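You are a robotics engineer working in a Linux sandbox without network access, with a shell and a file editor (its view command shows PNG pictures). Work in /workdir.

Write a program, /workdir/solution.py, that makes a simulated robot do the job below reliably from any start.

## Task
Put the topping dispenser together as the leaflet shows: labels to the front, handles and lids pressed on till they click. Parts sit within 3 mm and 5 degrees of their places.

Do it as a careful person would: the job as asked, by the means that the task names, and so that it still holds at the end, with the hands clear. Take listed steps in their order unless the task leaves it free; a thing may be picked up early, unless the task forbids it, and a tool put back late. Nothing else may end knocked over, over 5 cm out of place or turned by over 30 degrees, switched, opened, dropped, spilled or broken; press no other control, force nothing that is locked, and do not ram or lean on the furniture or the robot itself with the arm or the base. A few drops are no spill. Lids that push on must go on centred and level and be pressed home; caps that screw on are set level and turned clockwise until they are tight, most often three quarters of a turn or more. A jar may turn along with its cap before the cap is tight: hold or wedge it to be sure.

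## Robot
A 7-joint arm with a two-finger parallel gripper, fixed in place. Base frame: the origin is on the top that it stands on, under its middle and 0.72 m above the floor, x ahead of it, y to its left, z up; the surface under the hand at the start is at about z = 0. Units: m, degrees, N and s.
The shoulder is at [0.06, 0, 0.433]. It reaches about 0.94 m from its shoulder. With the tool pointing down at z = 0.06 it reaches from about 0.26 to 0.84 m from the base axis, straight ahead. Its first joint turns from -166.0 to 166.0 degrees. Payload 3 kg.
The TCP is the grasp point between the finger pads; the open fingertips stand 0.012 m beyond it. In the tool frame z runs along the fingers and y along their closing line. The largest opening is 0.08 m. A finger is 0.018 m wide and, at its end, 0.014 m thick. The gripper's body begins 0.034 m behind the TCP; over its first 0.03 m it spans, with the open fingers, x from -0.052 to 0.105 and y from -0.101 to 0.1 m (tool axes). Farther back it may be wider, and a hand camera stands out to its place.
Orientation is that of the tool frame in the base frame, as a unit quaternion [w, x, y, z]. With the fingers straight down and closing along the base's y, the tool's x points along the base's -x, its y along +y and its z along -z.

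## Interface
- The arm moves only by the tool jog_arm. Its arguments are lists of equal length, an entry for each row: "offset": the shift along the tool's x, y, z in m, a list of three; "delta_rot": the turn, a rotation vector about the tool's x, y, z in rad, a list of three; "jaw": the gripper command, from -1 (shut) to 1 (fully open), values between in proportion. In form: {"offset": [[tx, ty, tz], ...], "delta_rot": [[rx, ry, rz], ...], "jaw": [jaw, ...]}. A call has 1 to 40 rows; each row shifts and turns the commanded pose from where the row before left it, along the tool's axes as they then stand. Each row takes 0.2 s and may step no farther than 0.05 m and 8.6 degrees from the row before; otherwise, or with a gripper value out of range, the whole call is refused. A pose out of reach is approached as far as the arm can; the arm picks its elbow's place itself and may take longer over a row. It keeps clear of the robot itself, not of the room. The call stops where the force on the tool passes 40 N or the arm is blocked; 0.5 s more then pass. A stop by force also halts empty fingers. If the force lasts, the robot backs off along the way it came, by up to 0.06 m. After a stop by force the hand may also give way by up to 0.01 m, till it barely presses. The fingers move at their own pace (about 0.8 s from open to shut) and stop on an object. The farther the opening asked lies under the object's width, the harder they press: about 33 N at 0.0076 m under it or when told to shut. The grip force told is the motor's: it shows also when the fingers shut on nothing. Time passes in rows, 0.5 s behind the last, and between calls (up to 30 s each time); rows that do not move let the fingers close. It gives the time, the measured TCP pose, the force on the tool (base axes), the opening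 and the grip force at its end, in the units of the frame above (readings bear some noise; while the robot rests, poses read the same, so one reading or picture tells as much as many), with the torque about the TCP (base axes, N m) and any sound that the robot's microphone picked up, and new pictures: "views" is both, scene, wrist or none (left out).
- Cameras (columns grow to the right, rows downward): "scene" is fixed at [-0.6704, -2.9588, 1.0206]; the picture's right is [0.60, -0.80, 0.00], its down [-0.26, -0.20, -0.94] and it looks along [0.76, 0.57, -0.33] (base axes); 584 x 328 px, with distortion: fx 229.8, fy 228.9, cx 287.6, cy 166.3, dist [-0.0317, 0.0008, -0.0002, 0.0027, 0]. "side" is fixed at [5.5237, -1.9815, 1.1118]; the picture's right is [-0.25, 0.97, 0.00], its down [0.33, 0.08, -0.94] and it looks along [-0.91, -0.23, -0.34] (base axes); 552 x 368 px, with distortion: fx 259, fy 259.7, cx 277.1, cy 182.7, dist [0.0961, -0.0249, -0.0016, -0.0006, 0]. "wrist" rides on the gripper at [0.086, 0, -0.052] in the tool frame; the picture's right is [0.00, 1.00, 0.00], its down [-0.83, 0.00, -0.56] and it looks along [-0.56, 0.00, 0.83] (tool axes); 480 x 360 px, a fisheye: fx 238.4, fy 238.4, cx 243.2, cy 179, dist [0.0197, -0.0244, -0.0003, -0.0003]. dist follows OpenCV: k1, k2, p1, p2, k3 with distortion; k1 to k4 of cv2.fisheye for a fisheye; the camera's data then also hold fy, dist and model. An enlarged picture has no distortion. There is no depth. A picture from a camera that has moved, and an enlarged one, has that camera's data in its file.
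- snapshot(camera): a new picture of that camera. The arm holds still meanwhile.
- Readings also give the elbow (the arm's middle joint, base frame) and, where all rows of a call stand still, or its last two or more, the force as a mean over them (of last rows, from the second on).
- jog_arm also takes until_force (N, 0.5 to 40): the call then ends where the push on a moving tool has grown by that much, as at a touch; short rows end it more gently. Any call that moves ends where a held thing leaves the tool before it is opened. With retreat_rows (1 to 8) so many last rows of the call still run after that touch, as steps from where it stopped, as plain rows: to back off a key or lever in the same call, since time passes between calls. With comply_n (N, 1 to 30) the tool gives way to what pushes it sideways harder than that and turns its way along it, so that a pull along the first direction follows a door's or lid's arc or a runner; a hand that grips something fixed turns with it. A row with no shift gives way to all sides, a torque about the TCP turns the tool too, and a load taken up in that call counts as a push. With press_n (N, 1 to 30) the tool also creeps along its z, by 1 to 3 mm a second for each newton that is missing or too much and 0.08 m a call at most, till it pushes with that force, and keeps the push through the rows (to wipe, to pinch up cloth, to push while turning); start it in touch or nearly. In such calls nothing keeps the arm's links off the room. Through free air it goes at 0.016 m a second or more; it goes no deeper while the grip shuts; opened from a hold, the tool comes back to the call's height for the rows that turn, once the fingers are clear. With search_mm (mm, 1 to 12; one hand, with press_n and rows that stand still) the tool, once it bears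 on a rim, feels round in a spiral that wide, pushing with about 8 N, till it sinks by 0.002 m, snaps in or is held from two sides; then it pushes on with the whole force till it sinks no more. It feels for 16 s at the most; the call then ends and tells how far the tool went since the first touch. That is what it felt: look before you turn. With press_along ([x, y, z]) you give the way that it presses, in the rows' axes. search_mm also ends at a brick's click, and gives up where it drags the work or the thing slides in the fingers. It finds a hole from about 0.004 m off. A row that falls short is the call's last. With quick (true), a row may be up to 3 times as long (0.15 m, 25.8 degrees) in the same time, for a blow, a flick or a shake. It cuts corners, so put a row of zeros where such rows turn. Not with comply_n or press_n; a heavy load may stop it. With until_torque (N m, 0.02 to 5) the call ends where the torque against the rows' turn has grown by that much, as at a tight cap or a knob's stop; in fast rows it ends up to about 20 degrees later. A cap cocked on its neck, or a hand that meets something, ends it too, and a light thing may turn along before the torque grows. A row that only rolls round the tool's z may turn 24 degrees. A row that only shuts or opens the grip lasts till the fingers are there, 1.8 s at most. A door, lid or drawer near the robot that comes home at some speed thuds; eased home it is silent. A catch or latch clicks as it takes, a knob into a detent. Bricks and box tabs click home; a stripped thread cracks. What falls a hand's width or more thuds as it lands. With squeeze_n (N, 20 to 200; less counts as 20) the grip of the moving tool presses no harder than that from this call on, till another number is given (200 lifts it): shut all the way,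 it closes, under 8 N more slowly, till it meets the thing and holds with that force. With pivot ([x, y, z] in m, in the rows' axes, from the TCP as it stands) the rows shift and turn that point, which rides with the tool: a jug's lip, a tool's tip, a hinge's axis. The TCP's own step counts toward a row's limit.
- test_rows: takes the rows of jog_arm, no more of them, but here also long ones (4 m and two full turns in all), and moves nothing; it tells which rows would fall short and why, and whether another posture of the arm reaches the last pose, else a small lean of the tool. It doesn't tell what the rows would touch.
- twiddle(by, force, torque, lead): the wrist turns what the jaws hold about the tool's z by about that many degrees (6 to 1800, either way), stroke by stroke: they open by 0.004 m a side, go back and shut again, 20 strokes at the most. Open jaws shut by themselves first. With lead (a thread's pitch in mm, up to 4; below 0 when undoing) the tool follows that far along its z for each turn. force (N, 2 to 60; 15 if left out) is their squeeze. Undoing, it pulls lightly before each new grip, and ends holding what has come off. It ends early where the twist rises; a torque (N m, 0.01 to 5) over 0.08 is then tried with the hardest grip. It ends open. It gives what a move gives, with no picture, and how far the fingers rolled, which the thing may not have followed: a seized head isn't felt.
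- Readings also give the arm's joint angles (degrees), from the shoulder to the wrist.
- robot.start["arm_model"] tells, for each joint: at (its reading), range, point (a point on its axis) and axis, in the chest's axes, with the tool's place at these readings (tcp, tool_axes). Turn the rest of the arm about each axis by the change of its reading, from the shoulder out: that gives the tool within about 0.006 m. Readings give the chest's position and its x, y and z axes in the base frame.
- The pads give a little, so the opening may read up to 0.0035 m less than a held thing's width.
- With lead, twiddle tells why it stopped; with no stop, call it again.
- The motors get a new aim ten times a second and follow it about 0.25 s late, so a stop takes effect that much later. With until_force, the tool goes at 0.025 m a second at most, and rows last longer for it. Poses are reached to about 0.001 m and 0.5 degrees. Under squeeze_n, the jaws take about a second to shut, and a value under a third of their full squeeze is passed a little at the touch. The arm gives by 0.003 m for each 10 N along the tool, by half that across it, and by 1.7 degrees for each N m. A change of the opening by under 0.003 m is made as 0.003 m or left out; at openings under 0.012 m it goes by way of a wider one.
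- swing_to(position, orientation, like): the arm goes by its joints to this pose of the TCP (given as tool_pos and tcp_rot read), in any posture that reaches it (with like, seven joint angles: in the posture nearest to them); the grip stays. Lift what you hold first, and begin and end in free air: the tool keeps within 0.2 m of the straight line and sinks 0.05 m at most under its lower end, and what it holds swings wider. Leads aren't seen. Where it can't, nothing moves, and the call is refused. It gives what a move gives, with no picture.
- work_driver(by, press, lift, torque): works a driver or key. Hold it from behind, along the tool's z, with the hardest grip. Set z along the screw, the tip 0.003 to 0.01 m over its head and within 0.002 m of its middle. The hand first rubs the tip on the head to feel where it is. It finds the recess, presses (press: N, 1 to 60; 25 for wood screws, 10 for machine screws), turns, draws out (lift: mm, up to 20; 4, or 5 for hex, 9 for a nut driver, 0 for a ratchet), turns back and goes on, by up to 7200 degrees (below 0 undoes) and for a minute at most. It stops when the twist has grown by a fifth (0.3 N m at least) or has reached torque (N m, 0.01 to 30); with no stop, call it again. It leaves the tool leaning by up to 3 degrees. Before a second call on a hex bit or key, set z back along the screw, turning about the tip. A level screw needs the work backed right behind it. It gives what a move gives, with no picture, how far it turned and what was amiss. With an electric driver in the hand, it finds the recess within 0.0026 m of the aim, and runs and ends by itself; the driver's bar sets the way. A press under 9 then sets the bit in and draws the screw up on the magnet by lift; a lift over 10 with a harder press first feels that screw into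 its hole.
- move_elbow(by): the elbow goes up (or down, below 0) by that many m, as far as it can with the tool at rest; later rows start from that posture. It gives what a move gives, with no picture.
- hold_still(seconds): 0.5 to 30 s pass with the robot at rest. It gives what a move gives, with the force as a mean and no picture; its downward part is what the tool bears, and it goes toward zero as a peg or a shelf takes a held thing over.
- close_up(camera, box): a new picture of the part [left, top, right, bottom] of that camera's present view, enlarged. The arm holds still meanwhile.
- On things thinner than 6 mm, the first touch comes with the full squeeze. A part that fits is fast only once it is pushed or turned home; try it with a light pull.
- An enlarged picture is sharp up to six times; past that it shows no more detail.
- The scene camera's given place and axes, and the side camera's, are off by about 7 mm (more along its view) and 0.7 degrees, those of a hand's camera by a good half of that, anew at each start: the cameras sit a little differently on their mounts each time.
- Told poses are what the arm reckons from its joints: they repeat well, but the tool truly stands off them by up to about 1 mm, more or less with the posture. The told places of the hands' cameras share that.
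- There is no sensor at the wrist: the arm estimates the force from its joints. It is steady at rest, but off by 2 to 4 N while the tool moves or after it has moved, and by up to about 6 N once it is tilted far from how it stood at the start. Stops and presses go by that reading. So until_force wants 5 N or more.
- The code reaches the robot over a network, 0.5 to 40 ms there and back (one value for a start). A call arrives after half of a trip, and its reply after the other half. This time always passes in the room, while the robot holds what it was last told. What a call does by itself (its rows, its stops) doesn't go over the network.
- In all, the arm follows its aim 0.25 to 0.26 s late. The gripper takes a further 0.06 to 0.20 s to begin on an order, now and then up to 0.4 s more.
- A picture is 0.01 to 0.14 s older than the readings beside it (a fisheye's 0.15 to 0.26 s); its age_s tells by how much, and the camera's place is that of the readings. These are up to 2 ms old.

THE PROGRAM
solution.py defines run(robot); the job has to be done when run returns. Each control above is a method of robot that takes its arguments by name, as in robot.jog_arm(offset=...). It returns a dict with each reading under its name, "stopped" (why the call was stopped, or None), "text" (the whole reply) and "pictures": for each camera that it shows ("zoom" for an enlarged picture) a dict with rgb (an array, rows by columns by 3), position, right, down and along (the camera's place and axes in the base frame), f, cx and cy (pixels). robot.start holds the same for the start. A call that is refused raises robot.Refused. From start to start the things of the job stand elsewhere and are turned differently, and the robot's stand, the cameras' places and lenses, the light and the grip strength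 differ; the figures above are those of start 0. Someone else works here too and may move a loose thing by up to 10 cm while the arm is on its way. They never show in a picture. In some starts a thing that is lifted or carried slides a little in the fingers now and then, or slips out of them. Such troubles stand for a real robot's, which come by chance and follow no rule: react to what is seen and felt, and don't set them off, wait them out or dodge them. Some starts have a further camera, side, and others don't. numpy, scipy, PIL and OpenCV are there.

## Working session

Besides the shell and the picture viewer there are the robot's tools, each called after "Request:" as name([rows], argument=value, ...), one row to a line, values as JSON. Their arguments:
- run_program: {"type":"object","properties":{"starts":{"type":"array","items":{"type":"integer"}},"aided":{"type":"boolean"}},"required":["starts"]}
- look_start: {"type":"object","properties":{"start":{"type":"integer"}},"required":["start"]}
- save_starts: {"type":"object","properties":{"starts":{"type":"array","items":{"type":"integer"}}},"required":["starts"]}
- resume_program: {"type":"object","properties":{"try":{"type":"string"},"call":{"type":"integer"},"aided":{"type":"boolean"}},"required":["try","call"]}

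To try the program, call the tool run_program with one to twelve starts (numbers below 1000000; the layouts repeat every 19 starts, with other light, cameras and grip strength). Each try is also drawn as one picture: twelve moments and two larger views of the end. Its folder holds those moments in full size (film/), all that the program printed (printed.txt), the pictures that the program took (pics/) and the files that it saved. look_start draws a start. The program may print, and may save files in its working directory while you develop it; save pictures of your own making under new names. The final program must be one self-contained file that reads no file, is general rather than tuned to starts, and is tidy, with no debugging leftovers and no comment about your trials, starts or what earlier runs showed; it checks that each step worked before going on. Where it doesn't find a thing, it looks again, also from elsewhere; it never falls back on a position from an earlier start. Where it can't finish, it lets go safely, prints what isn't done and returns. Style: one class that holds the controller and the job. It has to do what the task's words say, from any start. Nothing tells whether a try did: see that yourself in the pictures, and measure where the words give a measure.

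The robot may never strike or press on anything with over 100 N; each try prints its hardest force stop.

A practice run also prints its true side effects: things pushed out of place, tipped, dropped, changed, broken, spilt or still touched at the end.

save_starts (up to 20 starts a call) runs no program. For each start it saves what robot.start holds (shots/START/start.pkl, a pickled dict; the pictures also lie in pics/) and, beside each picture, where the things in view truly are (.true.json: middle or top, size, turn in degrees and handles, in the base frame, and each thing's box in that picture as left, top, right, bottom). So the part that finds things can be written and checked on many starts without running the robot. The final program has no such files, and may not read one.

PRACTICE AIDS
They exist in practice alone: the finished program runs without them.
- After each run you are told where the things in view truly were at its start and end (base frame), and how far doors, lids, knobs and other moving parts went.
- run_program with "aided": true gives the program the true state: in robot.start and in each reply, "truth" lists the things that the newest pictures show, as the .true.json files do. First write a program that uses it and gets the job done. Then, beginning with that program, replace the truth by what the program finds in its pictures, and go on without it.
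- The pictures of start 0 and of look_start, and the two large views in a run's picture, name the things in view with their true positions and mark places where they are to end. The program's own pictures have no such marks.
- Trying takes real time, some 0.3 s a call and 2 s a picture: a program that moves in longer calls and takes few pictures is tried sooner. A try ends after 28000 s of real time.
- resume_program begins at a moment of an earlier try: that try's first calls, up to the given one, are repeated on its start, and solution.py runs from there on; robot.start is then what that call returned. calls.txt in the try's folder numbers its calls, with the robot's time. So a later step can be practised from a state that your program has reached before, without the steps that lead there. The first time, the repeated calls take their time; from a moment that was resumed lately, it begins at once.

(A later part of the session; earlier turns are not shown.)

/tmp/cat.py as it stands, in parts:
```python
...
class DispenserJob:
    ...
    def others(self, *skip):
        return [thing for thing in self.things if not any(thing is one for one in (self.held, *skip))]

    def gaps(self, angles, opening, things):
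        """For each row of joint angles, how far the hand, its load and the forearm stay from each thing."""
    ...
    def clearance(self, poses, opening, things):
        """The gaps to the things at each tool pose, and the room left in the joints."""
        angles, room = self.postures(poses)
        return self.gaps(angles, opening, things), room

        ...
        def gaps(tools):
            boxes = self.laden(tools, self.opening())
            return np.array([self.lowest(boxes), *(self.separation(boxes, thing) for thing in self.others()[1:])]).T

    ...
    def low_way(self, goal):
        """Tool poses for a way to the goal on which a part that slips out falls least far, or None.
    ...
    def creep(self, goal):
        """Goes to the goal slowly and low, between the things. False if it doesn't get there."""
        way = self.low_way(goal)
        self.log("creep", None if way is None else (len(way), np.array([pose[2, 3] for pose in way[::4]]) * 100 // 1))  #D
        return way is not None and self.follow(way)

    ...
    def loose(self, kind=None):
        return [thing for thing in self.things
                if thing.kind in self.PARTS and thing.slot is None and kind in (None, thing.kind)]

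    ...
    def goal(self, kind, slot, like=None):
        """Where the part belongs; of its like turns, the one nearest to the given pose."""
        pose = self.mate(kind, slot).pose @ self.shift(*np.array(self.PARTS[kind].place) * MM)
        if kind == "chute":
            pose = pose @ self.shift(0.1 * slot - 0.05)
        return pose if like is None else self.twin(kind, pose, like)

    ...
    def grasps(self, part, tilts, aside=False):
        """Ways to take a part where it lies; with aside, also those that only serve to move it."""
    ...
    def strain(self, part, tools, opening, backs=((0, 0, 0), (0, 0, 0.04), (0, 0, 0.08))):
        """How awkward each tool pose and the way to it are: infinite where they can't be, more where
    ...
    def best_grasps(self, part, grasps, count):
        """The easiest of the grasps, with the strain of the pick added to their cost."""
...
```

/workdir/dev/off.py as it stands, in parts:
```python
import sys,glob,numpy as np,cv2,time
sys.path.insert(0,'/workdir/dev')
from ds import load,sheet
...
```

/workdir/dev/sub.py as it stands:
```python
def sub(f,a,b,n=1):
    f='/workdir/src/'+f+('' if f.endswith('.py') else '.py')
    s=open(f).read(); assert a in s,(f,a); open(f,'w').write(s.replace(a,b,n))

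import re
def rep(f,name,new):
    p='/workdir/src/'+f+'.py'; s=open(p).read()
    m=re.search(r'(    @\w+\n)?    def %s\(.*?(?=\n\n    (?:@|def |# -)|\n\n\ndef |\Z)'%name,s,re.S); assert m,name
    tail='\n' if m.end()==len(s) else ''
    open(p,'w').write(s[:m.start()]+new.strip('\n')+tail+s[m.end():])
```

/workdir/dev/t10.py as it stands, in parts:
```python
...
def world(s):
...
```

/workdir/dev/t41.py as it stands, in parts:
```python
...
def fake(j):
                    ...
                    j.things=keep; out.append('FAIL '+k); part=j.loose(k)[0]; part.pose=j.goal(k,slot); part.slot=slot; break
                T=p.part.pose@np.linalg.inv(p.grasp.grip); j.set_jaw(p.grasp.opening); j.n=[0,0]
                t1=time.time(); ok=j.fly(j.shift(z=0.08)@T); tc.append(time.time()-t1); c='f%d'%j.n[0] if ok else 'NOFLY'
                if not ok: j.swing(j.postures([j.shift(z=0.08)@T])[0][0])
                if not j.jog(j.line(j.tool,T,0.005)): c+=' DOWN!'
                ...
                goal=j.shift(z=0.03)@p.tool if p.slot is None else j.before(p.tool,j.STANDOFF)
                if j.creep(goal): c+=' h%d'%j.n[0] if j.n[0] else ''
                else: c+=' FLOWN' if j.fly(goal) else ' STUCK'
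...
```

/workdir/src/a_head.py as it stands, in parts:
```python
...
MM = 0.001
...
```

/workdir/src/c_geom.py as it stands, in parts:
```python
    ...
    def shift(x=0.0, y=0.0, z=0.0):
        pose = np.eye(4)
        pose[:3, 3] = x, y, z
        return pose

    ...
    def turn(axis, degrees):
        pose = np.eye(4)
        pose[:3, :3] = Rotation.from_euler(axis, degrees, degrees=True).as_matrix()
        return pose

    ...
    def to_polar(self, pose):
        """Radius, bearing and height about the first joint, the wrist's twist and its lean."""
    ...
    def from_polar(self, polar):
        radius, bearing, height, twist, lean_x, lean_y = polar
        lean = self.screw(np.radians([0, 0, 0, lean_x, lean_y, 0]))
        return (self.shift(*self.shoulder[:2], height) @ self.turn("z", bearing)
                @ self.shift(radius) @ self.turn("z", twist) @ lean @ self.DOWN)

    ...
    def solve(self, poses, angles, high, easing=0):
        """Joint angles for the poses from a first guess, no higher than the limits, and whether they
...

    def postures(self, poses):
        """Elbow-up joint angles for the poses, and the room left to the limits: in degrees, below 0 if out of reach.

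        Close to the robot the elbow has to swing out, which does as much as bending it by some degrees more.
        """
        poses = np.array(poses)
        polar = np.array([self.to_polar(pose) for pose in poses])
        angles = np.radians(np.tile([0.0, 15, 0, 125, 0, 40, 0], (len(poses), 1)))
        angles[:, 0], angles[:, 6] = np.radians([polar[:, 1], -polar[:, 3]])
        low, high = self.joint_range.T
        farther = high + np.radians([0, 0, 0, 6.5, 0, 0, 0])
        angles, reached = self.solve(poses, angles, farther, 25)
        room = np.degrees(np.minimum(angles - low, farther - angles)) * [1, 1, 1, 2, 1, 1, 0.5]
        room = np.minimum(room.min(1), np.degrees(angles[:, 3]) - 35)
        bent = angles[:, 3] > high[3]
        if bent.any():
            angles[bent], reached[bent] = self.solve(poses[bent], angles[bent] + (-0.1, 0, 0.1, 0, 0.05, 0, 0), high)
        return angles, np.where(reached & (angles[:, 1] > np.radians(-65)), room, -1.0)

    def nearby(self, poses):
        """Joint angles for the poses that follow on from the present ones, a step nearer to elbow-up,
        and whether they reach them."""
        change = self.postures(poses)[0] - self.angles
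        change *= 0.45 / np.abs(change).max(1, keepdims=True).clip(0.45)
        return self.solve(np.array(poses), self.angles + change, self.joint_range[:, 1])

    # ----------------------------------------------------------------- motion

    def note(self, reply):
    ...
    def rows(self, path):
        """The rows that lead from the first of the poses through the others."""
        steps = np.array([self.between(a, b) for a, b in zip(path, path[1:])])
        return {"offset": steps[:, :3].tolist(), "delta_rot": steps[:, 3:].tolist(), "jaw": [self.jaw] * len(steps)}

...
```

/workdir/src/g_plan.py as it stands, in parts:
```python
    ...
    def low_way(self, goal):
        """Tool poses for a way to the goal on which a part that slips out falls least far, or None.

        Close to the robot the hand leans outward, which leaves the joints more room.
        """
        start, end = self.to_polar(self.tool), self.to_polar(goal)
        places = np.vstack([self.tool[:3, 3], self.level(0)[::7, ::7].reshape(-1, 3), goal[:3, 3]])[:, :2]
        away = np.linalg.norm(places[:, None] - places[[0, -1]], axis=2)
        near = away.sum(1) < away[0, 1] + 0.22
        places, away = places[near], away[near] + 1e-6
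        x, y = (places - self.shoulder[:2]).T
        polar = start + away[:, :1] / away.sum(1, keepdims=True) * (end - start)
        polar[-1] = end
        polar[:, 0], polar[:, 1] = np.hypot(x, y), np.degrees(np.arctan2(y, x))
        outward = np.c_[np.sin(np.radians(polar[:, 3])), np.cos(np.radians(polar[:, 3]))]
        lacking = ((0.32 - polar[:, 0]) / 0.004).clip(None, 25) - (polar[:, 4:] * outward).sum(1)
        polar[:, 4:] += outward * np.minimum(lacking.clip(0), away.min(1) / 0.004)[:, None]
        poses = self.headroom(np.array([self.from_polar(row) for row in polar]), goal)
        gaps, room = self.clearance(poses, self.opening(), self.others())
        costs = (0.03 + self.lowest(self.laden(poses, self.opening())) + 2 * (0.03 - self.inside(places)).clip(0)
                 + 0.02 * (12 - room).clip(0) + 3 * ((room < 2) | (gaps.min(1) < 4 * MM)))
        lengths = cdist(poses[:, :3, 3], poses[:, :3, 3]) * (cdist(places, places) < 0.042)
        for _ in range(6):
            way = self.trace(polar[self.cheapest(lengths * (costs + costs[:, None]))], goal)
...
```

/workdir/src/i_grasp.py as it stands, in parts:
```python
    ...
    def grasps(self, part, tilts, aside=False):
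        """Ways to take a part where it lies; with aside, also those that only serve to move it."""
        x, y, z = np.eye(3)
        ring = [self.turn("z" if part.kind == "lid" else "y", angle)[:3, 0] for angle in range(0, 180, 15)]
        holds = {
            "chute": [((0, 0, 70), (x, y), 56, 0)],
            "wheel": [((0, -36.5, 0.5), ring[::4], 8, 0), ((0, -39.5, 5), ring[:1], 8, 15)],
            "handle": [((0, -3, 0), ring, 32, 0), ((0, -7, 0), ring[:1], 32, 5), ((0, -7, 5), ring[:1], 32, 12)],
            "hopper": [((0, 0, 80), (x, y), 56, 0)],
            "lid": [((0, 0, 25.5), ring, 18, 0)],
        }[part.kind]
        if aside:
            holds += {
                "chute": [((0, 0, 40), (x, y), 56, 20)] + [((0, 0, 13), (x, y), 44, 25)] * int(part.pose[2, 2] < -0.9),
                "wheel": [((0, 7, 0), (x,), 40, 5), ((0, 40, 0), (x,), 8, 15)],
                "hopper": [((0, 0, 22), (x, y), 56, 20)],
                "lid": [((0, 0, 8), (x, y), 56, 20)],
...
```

```bash
cd /workdir; cat > dev/t47.py <<'E'
from t10 import *
j=world(6); j.things=[t for t in j.things if t.pose[2,3]>-0.5]
h=[t for t in j.loose('hopper') if t.colour=='orange'][0]
for g in j.grasps(h,range(-60,61,10),True):
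    T=h.pose@np.linalg.inv(g.grip); gaps,room=j.clearance([j.shift(z=u)@T for u in (0,0.04,0.08)],g.opening,j.others(h))
    if room.min()>-1 or gaps[:,0].min()>0.0: print(g.tilt,j.to_polar(T).round(2),room.round(0),'robot %.3f stand %.3f rest %.3f'%(gaps[:,0].min(),gaps[:,1].min(),gaps[:,2:].min()),j.strain(h,[T],g.opening).round())
E
python3 dev/t47.py
```

```text
-60 [  0.2  -32.94   0.08 197.94   0.   -60.  ] [12. 13. 13.] robot 0.057 stand -0.026 rest 0.022 [inf]
-50 [  0.2  -32.94   0.08 197.94  -0.   -50.  ] [12. 13. 13.] robot 0.057 stand -0.018 rest 0.029 [inf]
-40 [  0.2  -32.94   0.08 197.94   0.   -40.  ] [12. 13. 13.] robot 0.057 stand -0.011 rest 0.035 [inf]
-30 [  0.2  -32.94   0.08 197.94  -0.   -30.  ] [11. 13. 12.] robot 0.056 stand -0.004 rest 0.040 [inf]
-20 [  0.2  -32.94   0.08 197.94   0.   -20.  ] [8. 8. 3.] robot 0.046 stand 0.001 rest 0.043 [inf]
-10 [  0.2  -32.94   0.08 197.94  -0.   -10.  ] [-1.  0. -1.] robot 0.036 stand -0.005 rest 0.037 [inf]
0 [  0.2  -32.94   0.08 197.94   0.     0.  ] [-1. -1. -1.] robot 0.042 stand -0.009 rest 0.032 [inf]
10 [  0.2  -32.94   0.08 197.94   0.    10.  ] [-1. -1. -1.] robot 0.047 stand -0.006 rest 0.018 [inf]
20 [  0.2  -32.94   0.08 197.94   0.    20.  ] [-1. -1. -1.] robot 0.045 stand 0.016 rest 0.011 [inf]
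20 [  0.2  -32.94   0.08  17.94  -0.    20.  ] [15.  8.  3.] robot 0.004 stand 0.003 rest 0.043 [inf]
30 [  0.2  -32.94   0.08  17.94   0.    30.  ] [26. 20. 16.] robot 0.018 stand -0.004 rest 0.040 [inf]
40 [  0.2  -32.94   0.08  17.94  -0.    40.  ] [39. 34. 30.] robot 0.025 stand -0.011 rest 0.035 [inf]
50 [  0.2  -32.94   0.08  17.94  -0.    50.  ] [53. 47. 43.] robot 0.039 stand -0.018 rest 0.029 [inf]
60 [  0.2  -32.94   0.08  17.94   0.    60.  ] [61. 60. 57.] robot 0.057 stand -0.026 rest 0.022 [inf]
0 [  0.2  -32.94   0.08 -72.06   0.    -0.  ] [-1. -1. -1.] robot 0.001 stand 0.008 rest 0.071 [inf]
10 [  0.2  -32.94   0.08 -72.06  -0.    10.  ] [ 2. 17.  0.] robot -0.009 stand 0.016 rest 0.081 [inf]
30 [  0.2  -32.94   0.08 -72.06  -0.    30.  ] [14. 16.  6.] robot -0.002 stand 0.028 rest 0.067 [inf]
40 [  0.2  -32.94   0.08 -72.06  -0.    40.  ] [24. 22. 15.] robot -0.008 stand 0.034 rest 0.054 [inf]
50 [  0.2  -32.94   0.08 -72.06   0.    50.  ] [35. 31. 25.] robot -0.012 stand 0.038 rest 0.039 [inf]
60 [  0.2  -32.94   0.08 -72.06   0.    60.  ] [47. 41. 36.] robot -0.014 stand 0.038 rest 0.020 [inf]
-60 [  0.2  -32.94   0.08 107.94  -0.   -60.  ] [19. 16. 16.] robot -0.014 stand 0.038 rest 0.020 [inf]
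-50 [  0.2  -32.94   0.08 107.94  -0.   -50.  ] [20. 16. 17.] robot -0.012 stand 0.038 rest 0.020 [inf]
-40 [  0.2  -32.94   0.08 107.94  -0.   -40.  ] [24. 15. 15.] robot -0.008 stand 0.034 rest 0.027 [inf]
-30 [  0.2  -32.94   0.08 107.94   0.   -30.  ] [14. 13.  6.] robot -0.002 stand 0.028 rest 0.028 [inf]
-10 [  0.2  -32.94   0.08 107.94   0.   -10.  ] [2. 7. 0.] robot -0.010 stand 0.016 rest 0.044 [inf]
20 [  0.2  -32.94   0.08 107.94  -0.    20.  ] [26. 15.  0.] robot -0.020 stand 0.001 rest 0.083 [inf]
30 [  0.2  -32.94   0.08 107.94  -0.    30.  ] [25. 13.  0.] robot -0.020 stand -0.005 rest 0.081 [inf]
60 [  0.2  -32.94   0.08 107.94   0.    60.  ] [33. 25. 15.] robot -0.020 stand -0.026 rest -0.005 [inf]
```

```bash
cd /workdir; python3 - <<'E'
import sys; sys.path.insert(0,'dev')
from sub import *
sub('i_grasp','"chute": [((0, 0, 70), (x, y), 56, 0)],','"chute": [((0, 0, 70), (x, y), 56, 0), ((0, 0, 78), (x, y), 56, 10)],')
sub('i_grasp','"hopper": [((0, 0, 80), (x, y), 56, 0)],','"hopper": [((0, 0, 80), (x, y), 56, 0), ((0, 0, 90), (x, y), 56, 10)],')
s=open('dev/t41.py').read()
s=s.replace("fake(j)\n    j.table","fake(j)\n    if os.environ.get('V'): j.log=lambda *a:print('   ',k,*a) if k==os.environ['V'] else 0\n    j.table").replace("from t10 import *","from t10 import *\nimport os").replace("                T=p.part.pose@","                j.log('PLAN',p.slot,p.cost,j.to_polar(p.tool))\n                T=p.part.pose@")
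open('dev/t41.py','w').write(s)
E
export OMP_NUM_THREADS=1; (python3 dev/t41.py 6 > /tmp/a.txt 2>&1 & V=handle python3 dev/t41.py 18 | cut -c1-200 | head -30; wait); cat /tmp/a.txt;  V=lid python3 dev/t41.py 3 | cut -c1-200 | tail -9
```

```text
    handle PLAN None 130.70784864775555 [  0.5   45.75   0.02 -45.75   0.    47.  ]
    handle creep (46, array([4., 4., 4., 4., 4., 4., 4., 4., 4., 4., 4., 5.]))
    handle hop True True [ 76.  51. -27. 115.  28.  32. -56.] [ 59.  46. -12. 114.   2.  34. -31.]
    handle hop True False [ 46.  59. -10.  95.  37.  73.  12.] [24. 57. 14. 98. 15. 67. 25.]
    handle PLAN 0 59.41776428353323 [  0.26  54.39   0.13 183.93  15.08   9.77]
    handle snag [0.21 0.19] 0.008100905806220863 -1.0
    handle snag [0.18 0.2 ] 0.008100905806220863 -1.0
    handle snag [0.18 0.2 ] 0.008100905806220863 -1.0
    handle snag [0.18 0.2 ] 0.008100905806220863 -1.0
    handle snag [0.22 0.15] 0.008100905806220863 -1.0
    handle snag [0.18 0.2 ] 0.008100905806220863 -1.0
    handle creep None
    handle route 0 [  0.5   45.73   0.04 -45.73   0.    10.  ] [  0.23  53.98   0.13 184.34  15.08   9.77]
    handle route 0 [  0.5   45.73   0.04 -45.73   0.    10.  ] [  0.23  53.98   0.13 184.34  15.08   9.77]
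    handle route 0 [  0.5   45.73   0.04 -45.73   0.    10.  ] [  0.23  53.98   0.13 184.34  15.08   9.77]
    handle route 0 [  0.5   45.73   0.04 -45.73   0.    10.  ] [  0.23  53.98   0.13 184.34  15.08   9.77]
    handle hop True True [ 39.  28.  26. 168.  42. -32. 118.] [ 36.  24.  30. 168.  48. -29. 114.]
    handle hop True True [ 36.  24.  30. 168.  48. -29. 114.] [ 35.  19.  34. 169.  54. -25. 110.]
    handle hop True True [ 35.  19.  34. 169.  54. -25. 110.] [ 37.  13.  34. 169.  61. -20. 105.]
    handle hop True True [ 37.  13.  34. 169.  61. -20. 105.] [ 40.  11.  33. 169.  67. -18. 100.]
    handle PLAN None 141.83837059378124 [  0.37  11.12   0.02 -11.12   0.    47.  ]
    handle route 3 [  0.31  51.48   0.17 212.39  12.31   6.64] [  0.42  15.58   0.1  137.42  -0.   -25.  ]
    handle creep (36, array([ 4.,  4.,  4.,  9.,  9., 10., 10.,  8.,  5.]))
    handle hop True True [  24.   29.   -4.  147.   35.    4. -114.] [ 28.  27. -11. 150.  12.   5. -84.]
    handle hop True True [ 58.  36. -37. 137.  19.  43. -34.] [ 32.  33. -16. 133.   1.  47. -15.]
    handle PLAN 1 61.561219988288556 [ 0.28 33.79  0.13 21.89 15.08 -9.77]
    handle creep (32, array([ 3.,  3.,  8., 12., 12., 13., 13., 13.]))
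18 CH f1 h2|CH f1 h3|WH f2 FLOWN c94|WH f2 h4 c156|mv-ha f2 h1 c131|HA f2 STUCK IN! r42|mv-ha f3 h2 c142|HA f2 c62|HO f2|HO f2 h1|LI f2 h1|LI f2 46s 1.2
6 mv-ho f1 c98|CH f1|CH f2|WH f2 c76|mv-wh f2 c95|WH f1|mv-ha f2 h2 c136|HA f2|mv-ha f2 h1 c100|HA f2|HO f2 h2|HO f2|LI f1 h1|LI f1 h1 30s 0.3
    lid PLAN 0 20.310886228453906 [ 0.38 29.41  0.26 25.59  0.    0.  ]
    lid creep (38, array([ 4.,  4.,  4.,  9., 14., 19., 24., 29., 29., 29.]))
    lid PLAN 1 31.09210919386316 [  0.4   43.68   0.27 146.32   0.    20.  ]
    lid creep (78, array([ 5.,  5.,  5.,  5.,  5.,  5.,  7., 10., 11., 14., 17., 19., 18., 20., 22., 23., 27., 29., 29., 29.]))
    lid hop True True [ 159.   12.  -90.  166.    8.   -2. -149.] [ 163.   15.  -89.  164.   35.    2. -169.]
3 CH f1|CH f2|WH f2|mv-ho f2|WH f2|mv-ha f2 h1 c104|HA f2|mv-ha f2 c109|HA f2|HO f2|HO f2 h1|LI f2|LI f1 FLOWN 25s 0.7
```

```bash
cd /workdir; python3 - <<'E'
import sys; sys.path.insert(0,'dev')
from sub import *
sub('c_geom','''        room = np.degrees(np.minimum(angles - low, farther - angles)) * [1, 1, 1, 2, 1, 1, 0.5]
        room = np.minimum(room.min(1), np.degrees(angles[:, 3]) - 35)
        bent = angles[:, 3] > high[3]
        if bent.any():
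            angles[bent], reached[bent] = self.solve(poses[bent], angles[bent] + (-0.1, 0, 0.1, 0, 0.05, 0, 0), high)
        return angles, np.where(reached & (angles[:, 1] > np.radians(-65)), room, -1.0)
''','''        bend = angles[:, 3].copy()

        def room(rows, found):
            gaps = np.minimum(rows - low, high - rows) * [1, 1, 1, 0, 1, 1, 0.5]
            gaps[:, 3] = np.minimum(2 * (farther[3] - bend), bend - np.radians(35))
            return np.where(found & (rows[:, 1] > np.radians(-65)), np.degrees(gaps.min(1)), -1.0)

        bent, sides = bend > high[3], []
        for side in (1, -1):
            if bent.any():
                guess = np.where(bent[:, None], angles + side * np.array([-0.1, 0, 0.1, 0, 0.05, 0, 0]), angles)
                guess[bent], reached[bent] = self.solve(poses[bent], guess[bent], high)
''')
E
python3 - <<'E'
import sys; sys.path.insert(0,'/workdir/dev')
from sub import *
rep('c_geom','postures','''
    def postures(self, poses):
        """Elbow-up joint angles for the poses, and the room left to the limits: in degrees, below 0 if out of reach.

        Close to the robot the elbow has to swing out to a side, which does as much as bending it a little more.
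        """
        def room_of(rows, reached, bend):
            gaps = np.minimum(rows - low, high - rows) * [1, 1, 1, 1, 1, 1, 0.5]
            gaps[:, 3] = np.minimum(2 * (farther[3] - bend), bend - np.radians(35))
            return np.where(reached & (rows[:, 1] > np.radians(-65)), np.degrees(gaps.min(1)), -1.0)

        poses = np.array(poses)
        polar = np.array([self.to_polar(pose) for pose in poses])
        guess = np.radians(np.tile([0.0, 15, 0, 125, 0, 40, 0], (len(poses), 1)))
        guess[:, 0], guess[:, 6] = np.radians([polar[:, 1], -polar[:, 3]])
        low, high = self.joint_range.T
        farther = high + np.radians([0, 0, 0, 6.5, 0, 0, 0])
        upright, reached = self.solve(poses, guess, farther, 25)
        bent = np.flatnonzero(reached & (upright[:, 3] > high[3]))
        angles, room = upright.copy(), room_of(upright, reached, upright[:, 3])
        room[bent] = -1
        for side in (1, -1) if len(bent) else ():
            swung, reached = self.solve(poses[bent], upright[bent] + side * np.array([-0.1, 0, 0.1, 0, 0.05, 0, 0]), high)
            more = room_of(swung, reached, upright[bent, 3])
            better = more > room[bent]
            angles[bent[better]], room[bent[better]] = swung[better], more[better]
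        return angles.clip(low, high), room
''')
s=open('/workdir/dev/t41.py').read()
s=s.replace("                if j.creep(goal):","                if os.environ.get('V')==k and os.environ.get('P'):\n                    w=j.low_way(goal) or [goal]; a,rm=j.postures(w)\n                    for u in range(0,len(w),4): print(j.to_polar(w[u]),np.degrees(a[u]).round(),rm[u].round())\n                if j.creep(goal):")
open('/workdir/dev/t41.py','w').write(s)
E
export OMP_NUM_THREADS=1; (python3 dev/t41.py 18 > /tmp/a.txt 2>&1 & P=1 V=lid python3 dev/t41.py 3 | cut -c1-200 | tail -23; wait); cat /tmp/a.txt
```

```text
[  0.79  56.96   0.05 167.04   0.    20.  ] [  61.   72.   -5.   67.   -2.   22. -162.] 23.0
[  0.75  55.81   0.05 164.98   0.    20.  ] [  61.   65.   -6.   81.   -2.   15. -159.] 24.0
[  0.72  56.4    0.05 163.16   0.    20.  ] [  64.   60.   -8.   93.   -2.    9. -156.] 26.0
[  0.68  57.07   0.05 161.27   0.    20.  ] [  67.   56.  -10.  103.   -1.    3. -154.] 27.0
[  0.65  61.22   0.05 159.86   0.    20.  ] [  73.   54.  -11.  109.   -1.   -0. -153.] 28.0
[  0.62  65.74   0.05 158.59   0.    20.  ] [  79.   52.  -12.  115.    0.   -3. -151.] 28.0
[  0.64  68.52   0.07 158.73   0.    20.  ] [  82.   50.  -12.  114.   -1.   -0. -151.] 28.0
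[  0.62  69.84   0.1  158.21   0.    20.  ] [  85.   43.  -14.  120.   -1.    0. -151.] 29.0
[  0.58  69.91   0.11 157.12   0.    20.  ] [  88.   39.  -16.  128.    0.   -3. -150.] 29.0
[  0.56  70.56   0.15 156.45   0.    20.  ] [  92.   32.  -19.  135.   -0.   -3. -150.] 29.0
[  0.53  71.76   0.18 155.84   0.    20.  ] [  98.   25.  -24.  141.   -2.   -1. -148.] 30.0
[  0.51  73.43   0.2  155.17   0.    20.  ] [ 107.   20.  -31.  147.   -2.   -1. -147.] 31.0
[  0.45  71.41   0.19 153.8    0.    20.  ] [ 115.   18.  -37.  156.    8.   -7. -152.] 25.0
[  0.42  68.96   0.21 152.87   0.    20.  ] [ 76.   7. -16. 153. -78.   5. -84.] 37.0
[  0.41  65.19   0.23 152.12   0.    20.  ] [ 59.   1.  -2. 157. -69.   7. -92.] 39.0
[  0.4   59.83   0.23 150.92   0.    20.  ] [ 49.  -1.   3. 160. -68.   8. -92.] 40.0
[  0.41  57.3    0.27 150.5    0.    20.  ] [  35.  -10.   20.  163.  -35.   10. -119.] 33.0
[  0.41  53.73   0.3  149.55   0.    20.  ] [  37.  -15.   17.  163.  -23.   15. -128.] 32.0
[  0.41  48.2    0.3  147.84   0.    20.  ] [  31.  -16.   18.  164.  -23.   15. -126.] 31.0
[  0.4   43.68   0.3  146.32   0.    20.  ] [  26.  -16.   18.  164.  -24.   16. -124.] 31.0
    lid creep (78, array([ 5.,  5.,  5.,  5.,  5.,  5.,  7., 10., 11., 14., 17., 19., 18., 20., 22., 23., 27., 29., 29., 29.]))
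    lid hop True True [ 159.   12.  -90.  166.    8.   -2. -149.] [ 163.   15.  -89.  164.   35.    2. -169.]
3 CH f1|CH f2|WH f2|mv-ho f2|WH f2|mv-ha f2 h1 c104|HA f2|mv-ha f2 c109|HA f2|HO f2|HO f2 h1|LI f2|LI f1 FLOWN 27s 0.7
18 CH f1 h2|CH f1 h3|WH f2 FLOWN c94|WH f2 h4 c156|mv-ha f2 h1 c131|HA f2 STUCK IN! r42|mv-ha f3 h2 c142|HA f2 c62|HO f2|HO f2 h1|LI f2 h1|LI f2 51s 1.3
```

```bash
cd /workdir; python3 - <<'E'
import sys; sys.path.insert(0,'dev')
from sub import *
sub('g_plan','''        polar[-1] = end
''','''        polar[-1] = end
        shares = (1 - away / np.minimum(0.14, away[0, 1])).clip(0)
        polar[:, 4:] = shares @ [start[4:], end[4:]]
''')
sub('g_plan','''        Close to the robot the hand leans outward, which leaves the joints more room.''','''        Between the ends the hand is upright, or leans outward close to the robot, which leaves the joints more room.''')
E
cat > dev/t48.py <<'E'
from t10 import *
j=world(18); j.things=[t for t in j.things if t.pose[2,3]>-0.5]
for k in ('chute','wheel'):
  for sl,c in enumerate(j.loose(k)): c.pose=j.goal(k,sl); c.slot=sl
part=j.loose('handle')[0]; part.pose=j.shift(0.4,0.3,0.016)@j.turn('z',-45+90); spec=j.PARTS['handle']; goal=j.goal('handle',0)
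gr=j.best_grasps(part,j.grasps(part,range(-30,41,10)),100); op=list(itertools.product(gr,(0,-15,15,-30,30))) if 'itertools' in dir() else [(g,a) for g in gr for a in (0,-15,15,-30,30)]
tools=[goal@j.turn('y',a)@np.linalg.inv(g.grip) for g,a in op]; out=-goal[:3,:3]@spec.way*(13+22)*MM
c=j.strain(part,tools,0.042,[(0,0,0),out,(0,0,0.05),out+(0,0,0.025)])
for i in np.argsort(c)[:14]:
    a,r=j.postures([j.shift(*out)@tools[i]]); print('%.0f+%.0f'%(c[i],op[i][0].cost),j.to_polar(tools[i]),np.degrees(a[0]).round(),r.round())
E
python3 dev/t48.py
```

```text
Traceback (most recent call last):
  File "/workdir/dev/t48.py", line 8, in <module>
    c=j.strain(part,tools,0.042,[(0,0,0),out,(0,0,0.05),out+(0,0,0.025)])
  File "/tmp/cat.py", line 1423, in strain
    gaps[:, 0] = self.lowest(self.hand_at(tools, 0, 6))
                             ~~~~~~~~~~~~^^^^^^^^^^^^^
  File "/tmp/cat.py", line 722, in hand_at
    return self.placed_boxes(np.asarray(poses)[:, None] @ frames, np.diff(limits)[..., 0] / 2)
                             ~~~~~~~~~~~~~~~~~~~~~~~~~~~^~~~~~~~
ValueError: matmul: Input operand 1 has a mismatch in its core dimension 0, with gufunc signature (n?,k),(k,m?)->(n?,m?) (size 4 is different from 1)
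```

```bash
cd /workdir; sed -i "s/j.shift(0.4,0.3,0.016)@j.turn('z',-45+90)/j.shift(0.5,0.22,0.016)@j.turn('z',-70)/" dev/t48.py; python3 dev/t48.py
```

```text
inf+16 [  0.27  54.43   0.13 182.57   0.   -10.  ] [   4.   11.   34.  173.  -50.   12. -149.] [6.]
inf+16 [  0.27  54.43   0.13 181.25  15.08  -9.77] [  66.    8.  -15.  172.  -55.   17. -130.] [16.]
inf+16 [  0.27  54.43   0.13 183.89 -15.08  -9.77] [ -11.   13.   54.  173.    9.   11. -204.] [-1.]
inf+16 [  0.27  54.43   0.13 179.89  30.14  -9.07] [  75.    9.  -11.  168.  -59.   31. -113.] [23.]
inf+16 [  0.27  54.43   0.13 185.26 -30.14  -9.07] [ -34.   25.   59.  171.   -4.   20. -208.] [0.]
inf+18 [ 0.27 54.43  0.13  2.57  0.   30.  ] [ 55.  10.  -1. 164.  -2.  36.  -1.] [31.]
inf+18 [  0.27  54.5    0.13  -1.54 -15.69  29.29] [ 66.  11.  -6. 163. -17.  38.  23.] [33.]
inf+18 [ 0.27 54.35  0.13  6.69 15.69 29.29] [ 44.  12.   5. 163.  13.  39. -24.] [34.]
inf+18 [  0.27  54.58   0.13  -5.79 -31.3   27.11] [ 76.  15. -10. 160. -26.  45.  42.] [38.]
inf+18 [ 0.27 54.28  0.13 10.94 31.3  27.11] [ 35.  15.   8. 159.  22.  46. -42.] [41.]
inf+20 [ 0.27 54.43  0.13  2.57 -0.   20.  ] [ 55.   7.  -1. 171.  -2.  22.  -1.] [18.]
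inf+20 [  0.27  54.47   0.13  -0.13 -15.3   19.53] [ 67.   8. -10. 169. -29.  27.  32.] [22.]
inf+20 [ 0.27 54.38  0.13  5.28 15.3  19.53] [ 42.   8.   9. 168.  24.  27. -32.] [22.]
inf+20 [  0.27  54.52   0.13  -2.93 -30.57  18.11] [ 77.  11. -12. 165. -39.  37.  52.] [30.]
```

```bash
cd /workdir; sed -i "s/j.shift(0.5,0.22,0.016)@j.turn('z',-70)/j.shift(0.41,0.354,0.016)@j.turn('z',-30); j.things=[t for t in j.things if t is part or t.slot is not None or t.kind not in j.PARTS]/" dev/t48.py; python3 dev/t48.py
```

```text
inf+10 [ 0.27 54.43  0.13  2.57  0.   10.  ] [109.  11. -38. 173.  50.  12. -36.] [6.]
inf+10 [  0.27  54.43   0.13   1.25 -15.08   9.77] [ 66.   7. -15. 172. -55.  17.  51.] [16.]
inf+10 [ 0.27 54.43  0.13  3.89 15.08  9.77] [ 41.   7.  15. 172.  48.  17. -50.] [15.]
inf+10 [  0.27  54.43   0.13  -0.11 -30.14   9.07] [ 75.   9. -11. 168. -59.  31.  67.] [23.]
inf+10 [ 0.27 54.43  0.13  5.26 30.14  9.07] [ 33.  10.  12. 168.  52.  32. -66.] [24.]
inf+11 [ 0.27 54.43  0.13  2.57  0.   20.  ] [ 55.   7.  -1. 171.  -2.  22.  -1.] [18.]
inf+11 [  0.27  54.47   0.13  -0.13 -15.3   19.53] [ 67.   8. -10. 169. -29.  27.  32.] [22.]
inf+11 [ 0.27 54.38  0.13  5.28 15.3  19.53] [ 42.   8.   9. 168.  24.  27. -32.] [22.]
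inf+11 [  0.27  54.52   0.13  -2.93 -30.57  18.11] [ 77.  11. -12. 165. -39.  37.  52.] [30.]
inf+11 [ 0.27 54.33  0.13  8.08 30.57 18.11] [ 32.  12.  11. 164.  34.  38. -52.] [31.]
inf+16 [ 0.27 54.43  0.13  2.57  0.   30.  ] [ 55.  10.  -1. 164.  -2.  36.  -1.] [31.]
inf+16 [  0.27  54.5    0.13  -1.54 -15.69  29.29] [ 66.  11.  -6. 163. -17.  38.  23.] [33.]
inf+16 [ 0.27 54.35  0.13  6.69 15.69 29.29] [ 44.  12.   5. 163.  13.  39. -24.] [34.]
inf+16 [  0.27  54.58   0.13  -5.79 -31.3   27.11] [ 76.  15. -10. 160. -26.  45.  42.] [38.]
```

```bash
cd /workdir; python3 - <<'E'
import sys; sys.path.insert(0,'dev')
from t10 import *
j=world(18)
for r,z in ((0.26,0.13),(0.226,0.13),(0.226,0.155)):
  for tw,lx,ly in ((184,15.08,9.77),(2.6,0,10),(2.6,7,10),(2.6,0,14)):
    a,room=j.postures([j.from_polar([r,54,z,tw,lx,ly])]); print(r,z,tw,lx,ly,np.degrees(a[0]).round(),room)
E
```

```text
0.26 0.13 184 15.08 9.77 [  40.   11.    7.  165. -119.   16.  -73.] [29.44]
0.26 0.13 2.6 0 10 [ 56.   8.  -2. 172.  -1.  10.  -1.] [15.46]
0.26 0.13 2.6 7 10 [ 37.   9.  18. 171.  20.  12. -22.] [17.35]
0.26 0.13 2.6 0 14 [ 55.   9.  -1. 169.  -2.  16.  -1.] [20.14]
0.226 0.13 184 15.08 9.77 [  40.    8.    8.  169. -125.   17.  -66.] [20.97]
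0.226 0.13 2.6 0 10 [114.  12. -41. 173.  55.  13. -39.] [4.52]
0.226 0.13 2.6 7 10 [ 84.   8. -19. 173.  53.  14. -45.] [7.65]
0.226 0.13 2.6 0 14 [  3.  10.  39. 173. -37.  16.  23.] [9.04]
0.226 0.155 184 15.08 9.77 [  46.    0.   -0.  173. -115.   14.  -78.] [13.41]
0.226 0.155 2.6 0 10 [-52.  26.  82. 173. -68.  33.  42.] [1.21]
0.226 0.155 2.6 7 10 [156.  20. -85. 173.  66.  32. -51.] [3.8]
0.226 0.155 2.6 0 14 [-48.  18.  84. 173. -51.  29.  31.] [6.07]
```

```bash
cd /workdir; ls; wc -l src/*
```

```text
bak
dev
pics
runs
shots
solution.py
src
start0
    66 src/a_head.py
    38 src/b_init.py
   226 src/c_geom.py
   119 src/d_shapes.py
   114 src/e_fit.py
   145 src/f_find.py
   304 src/g_plan.py
   337 src/h_look.py
   250 src/i_grasp.py
   236 src/j_act.py
  1835 total
```

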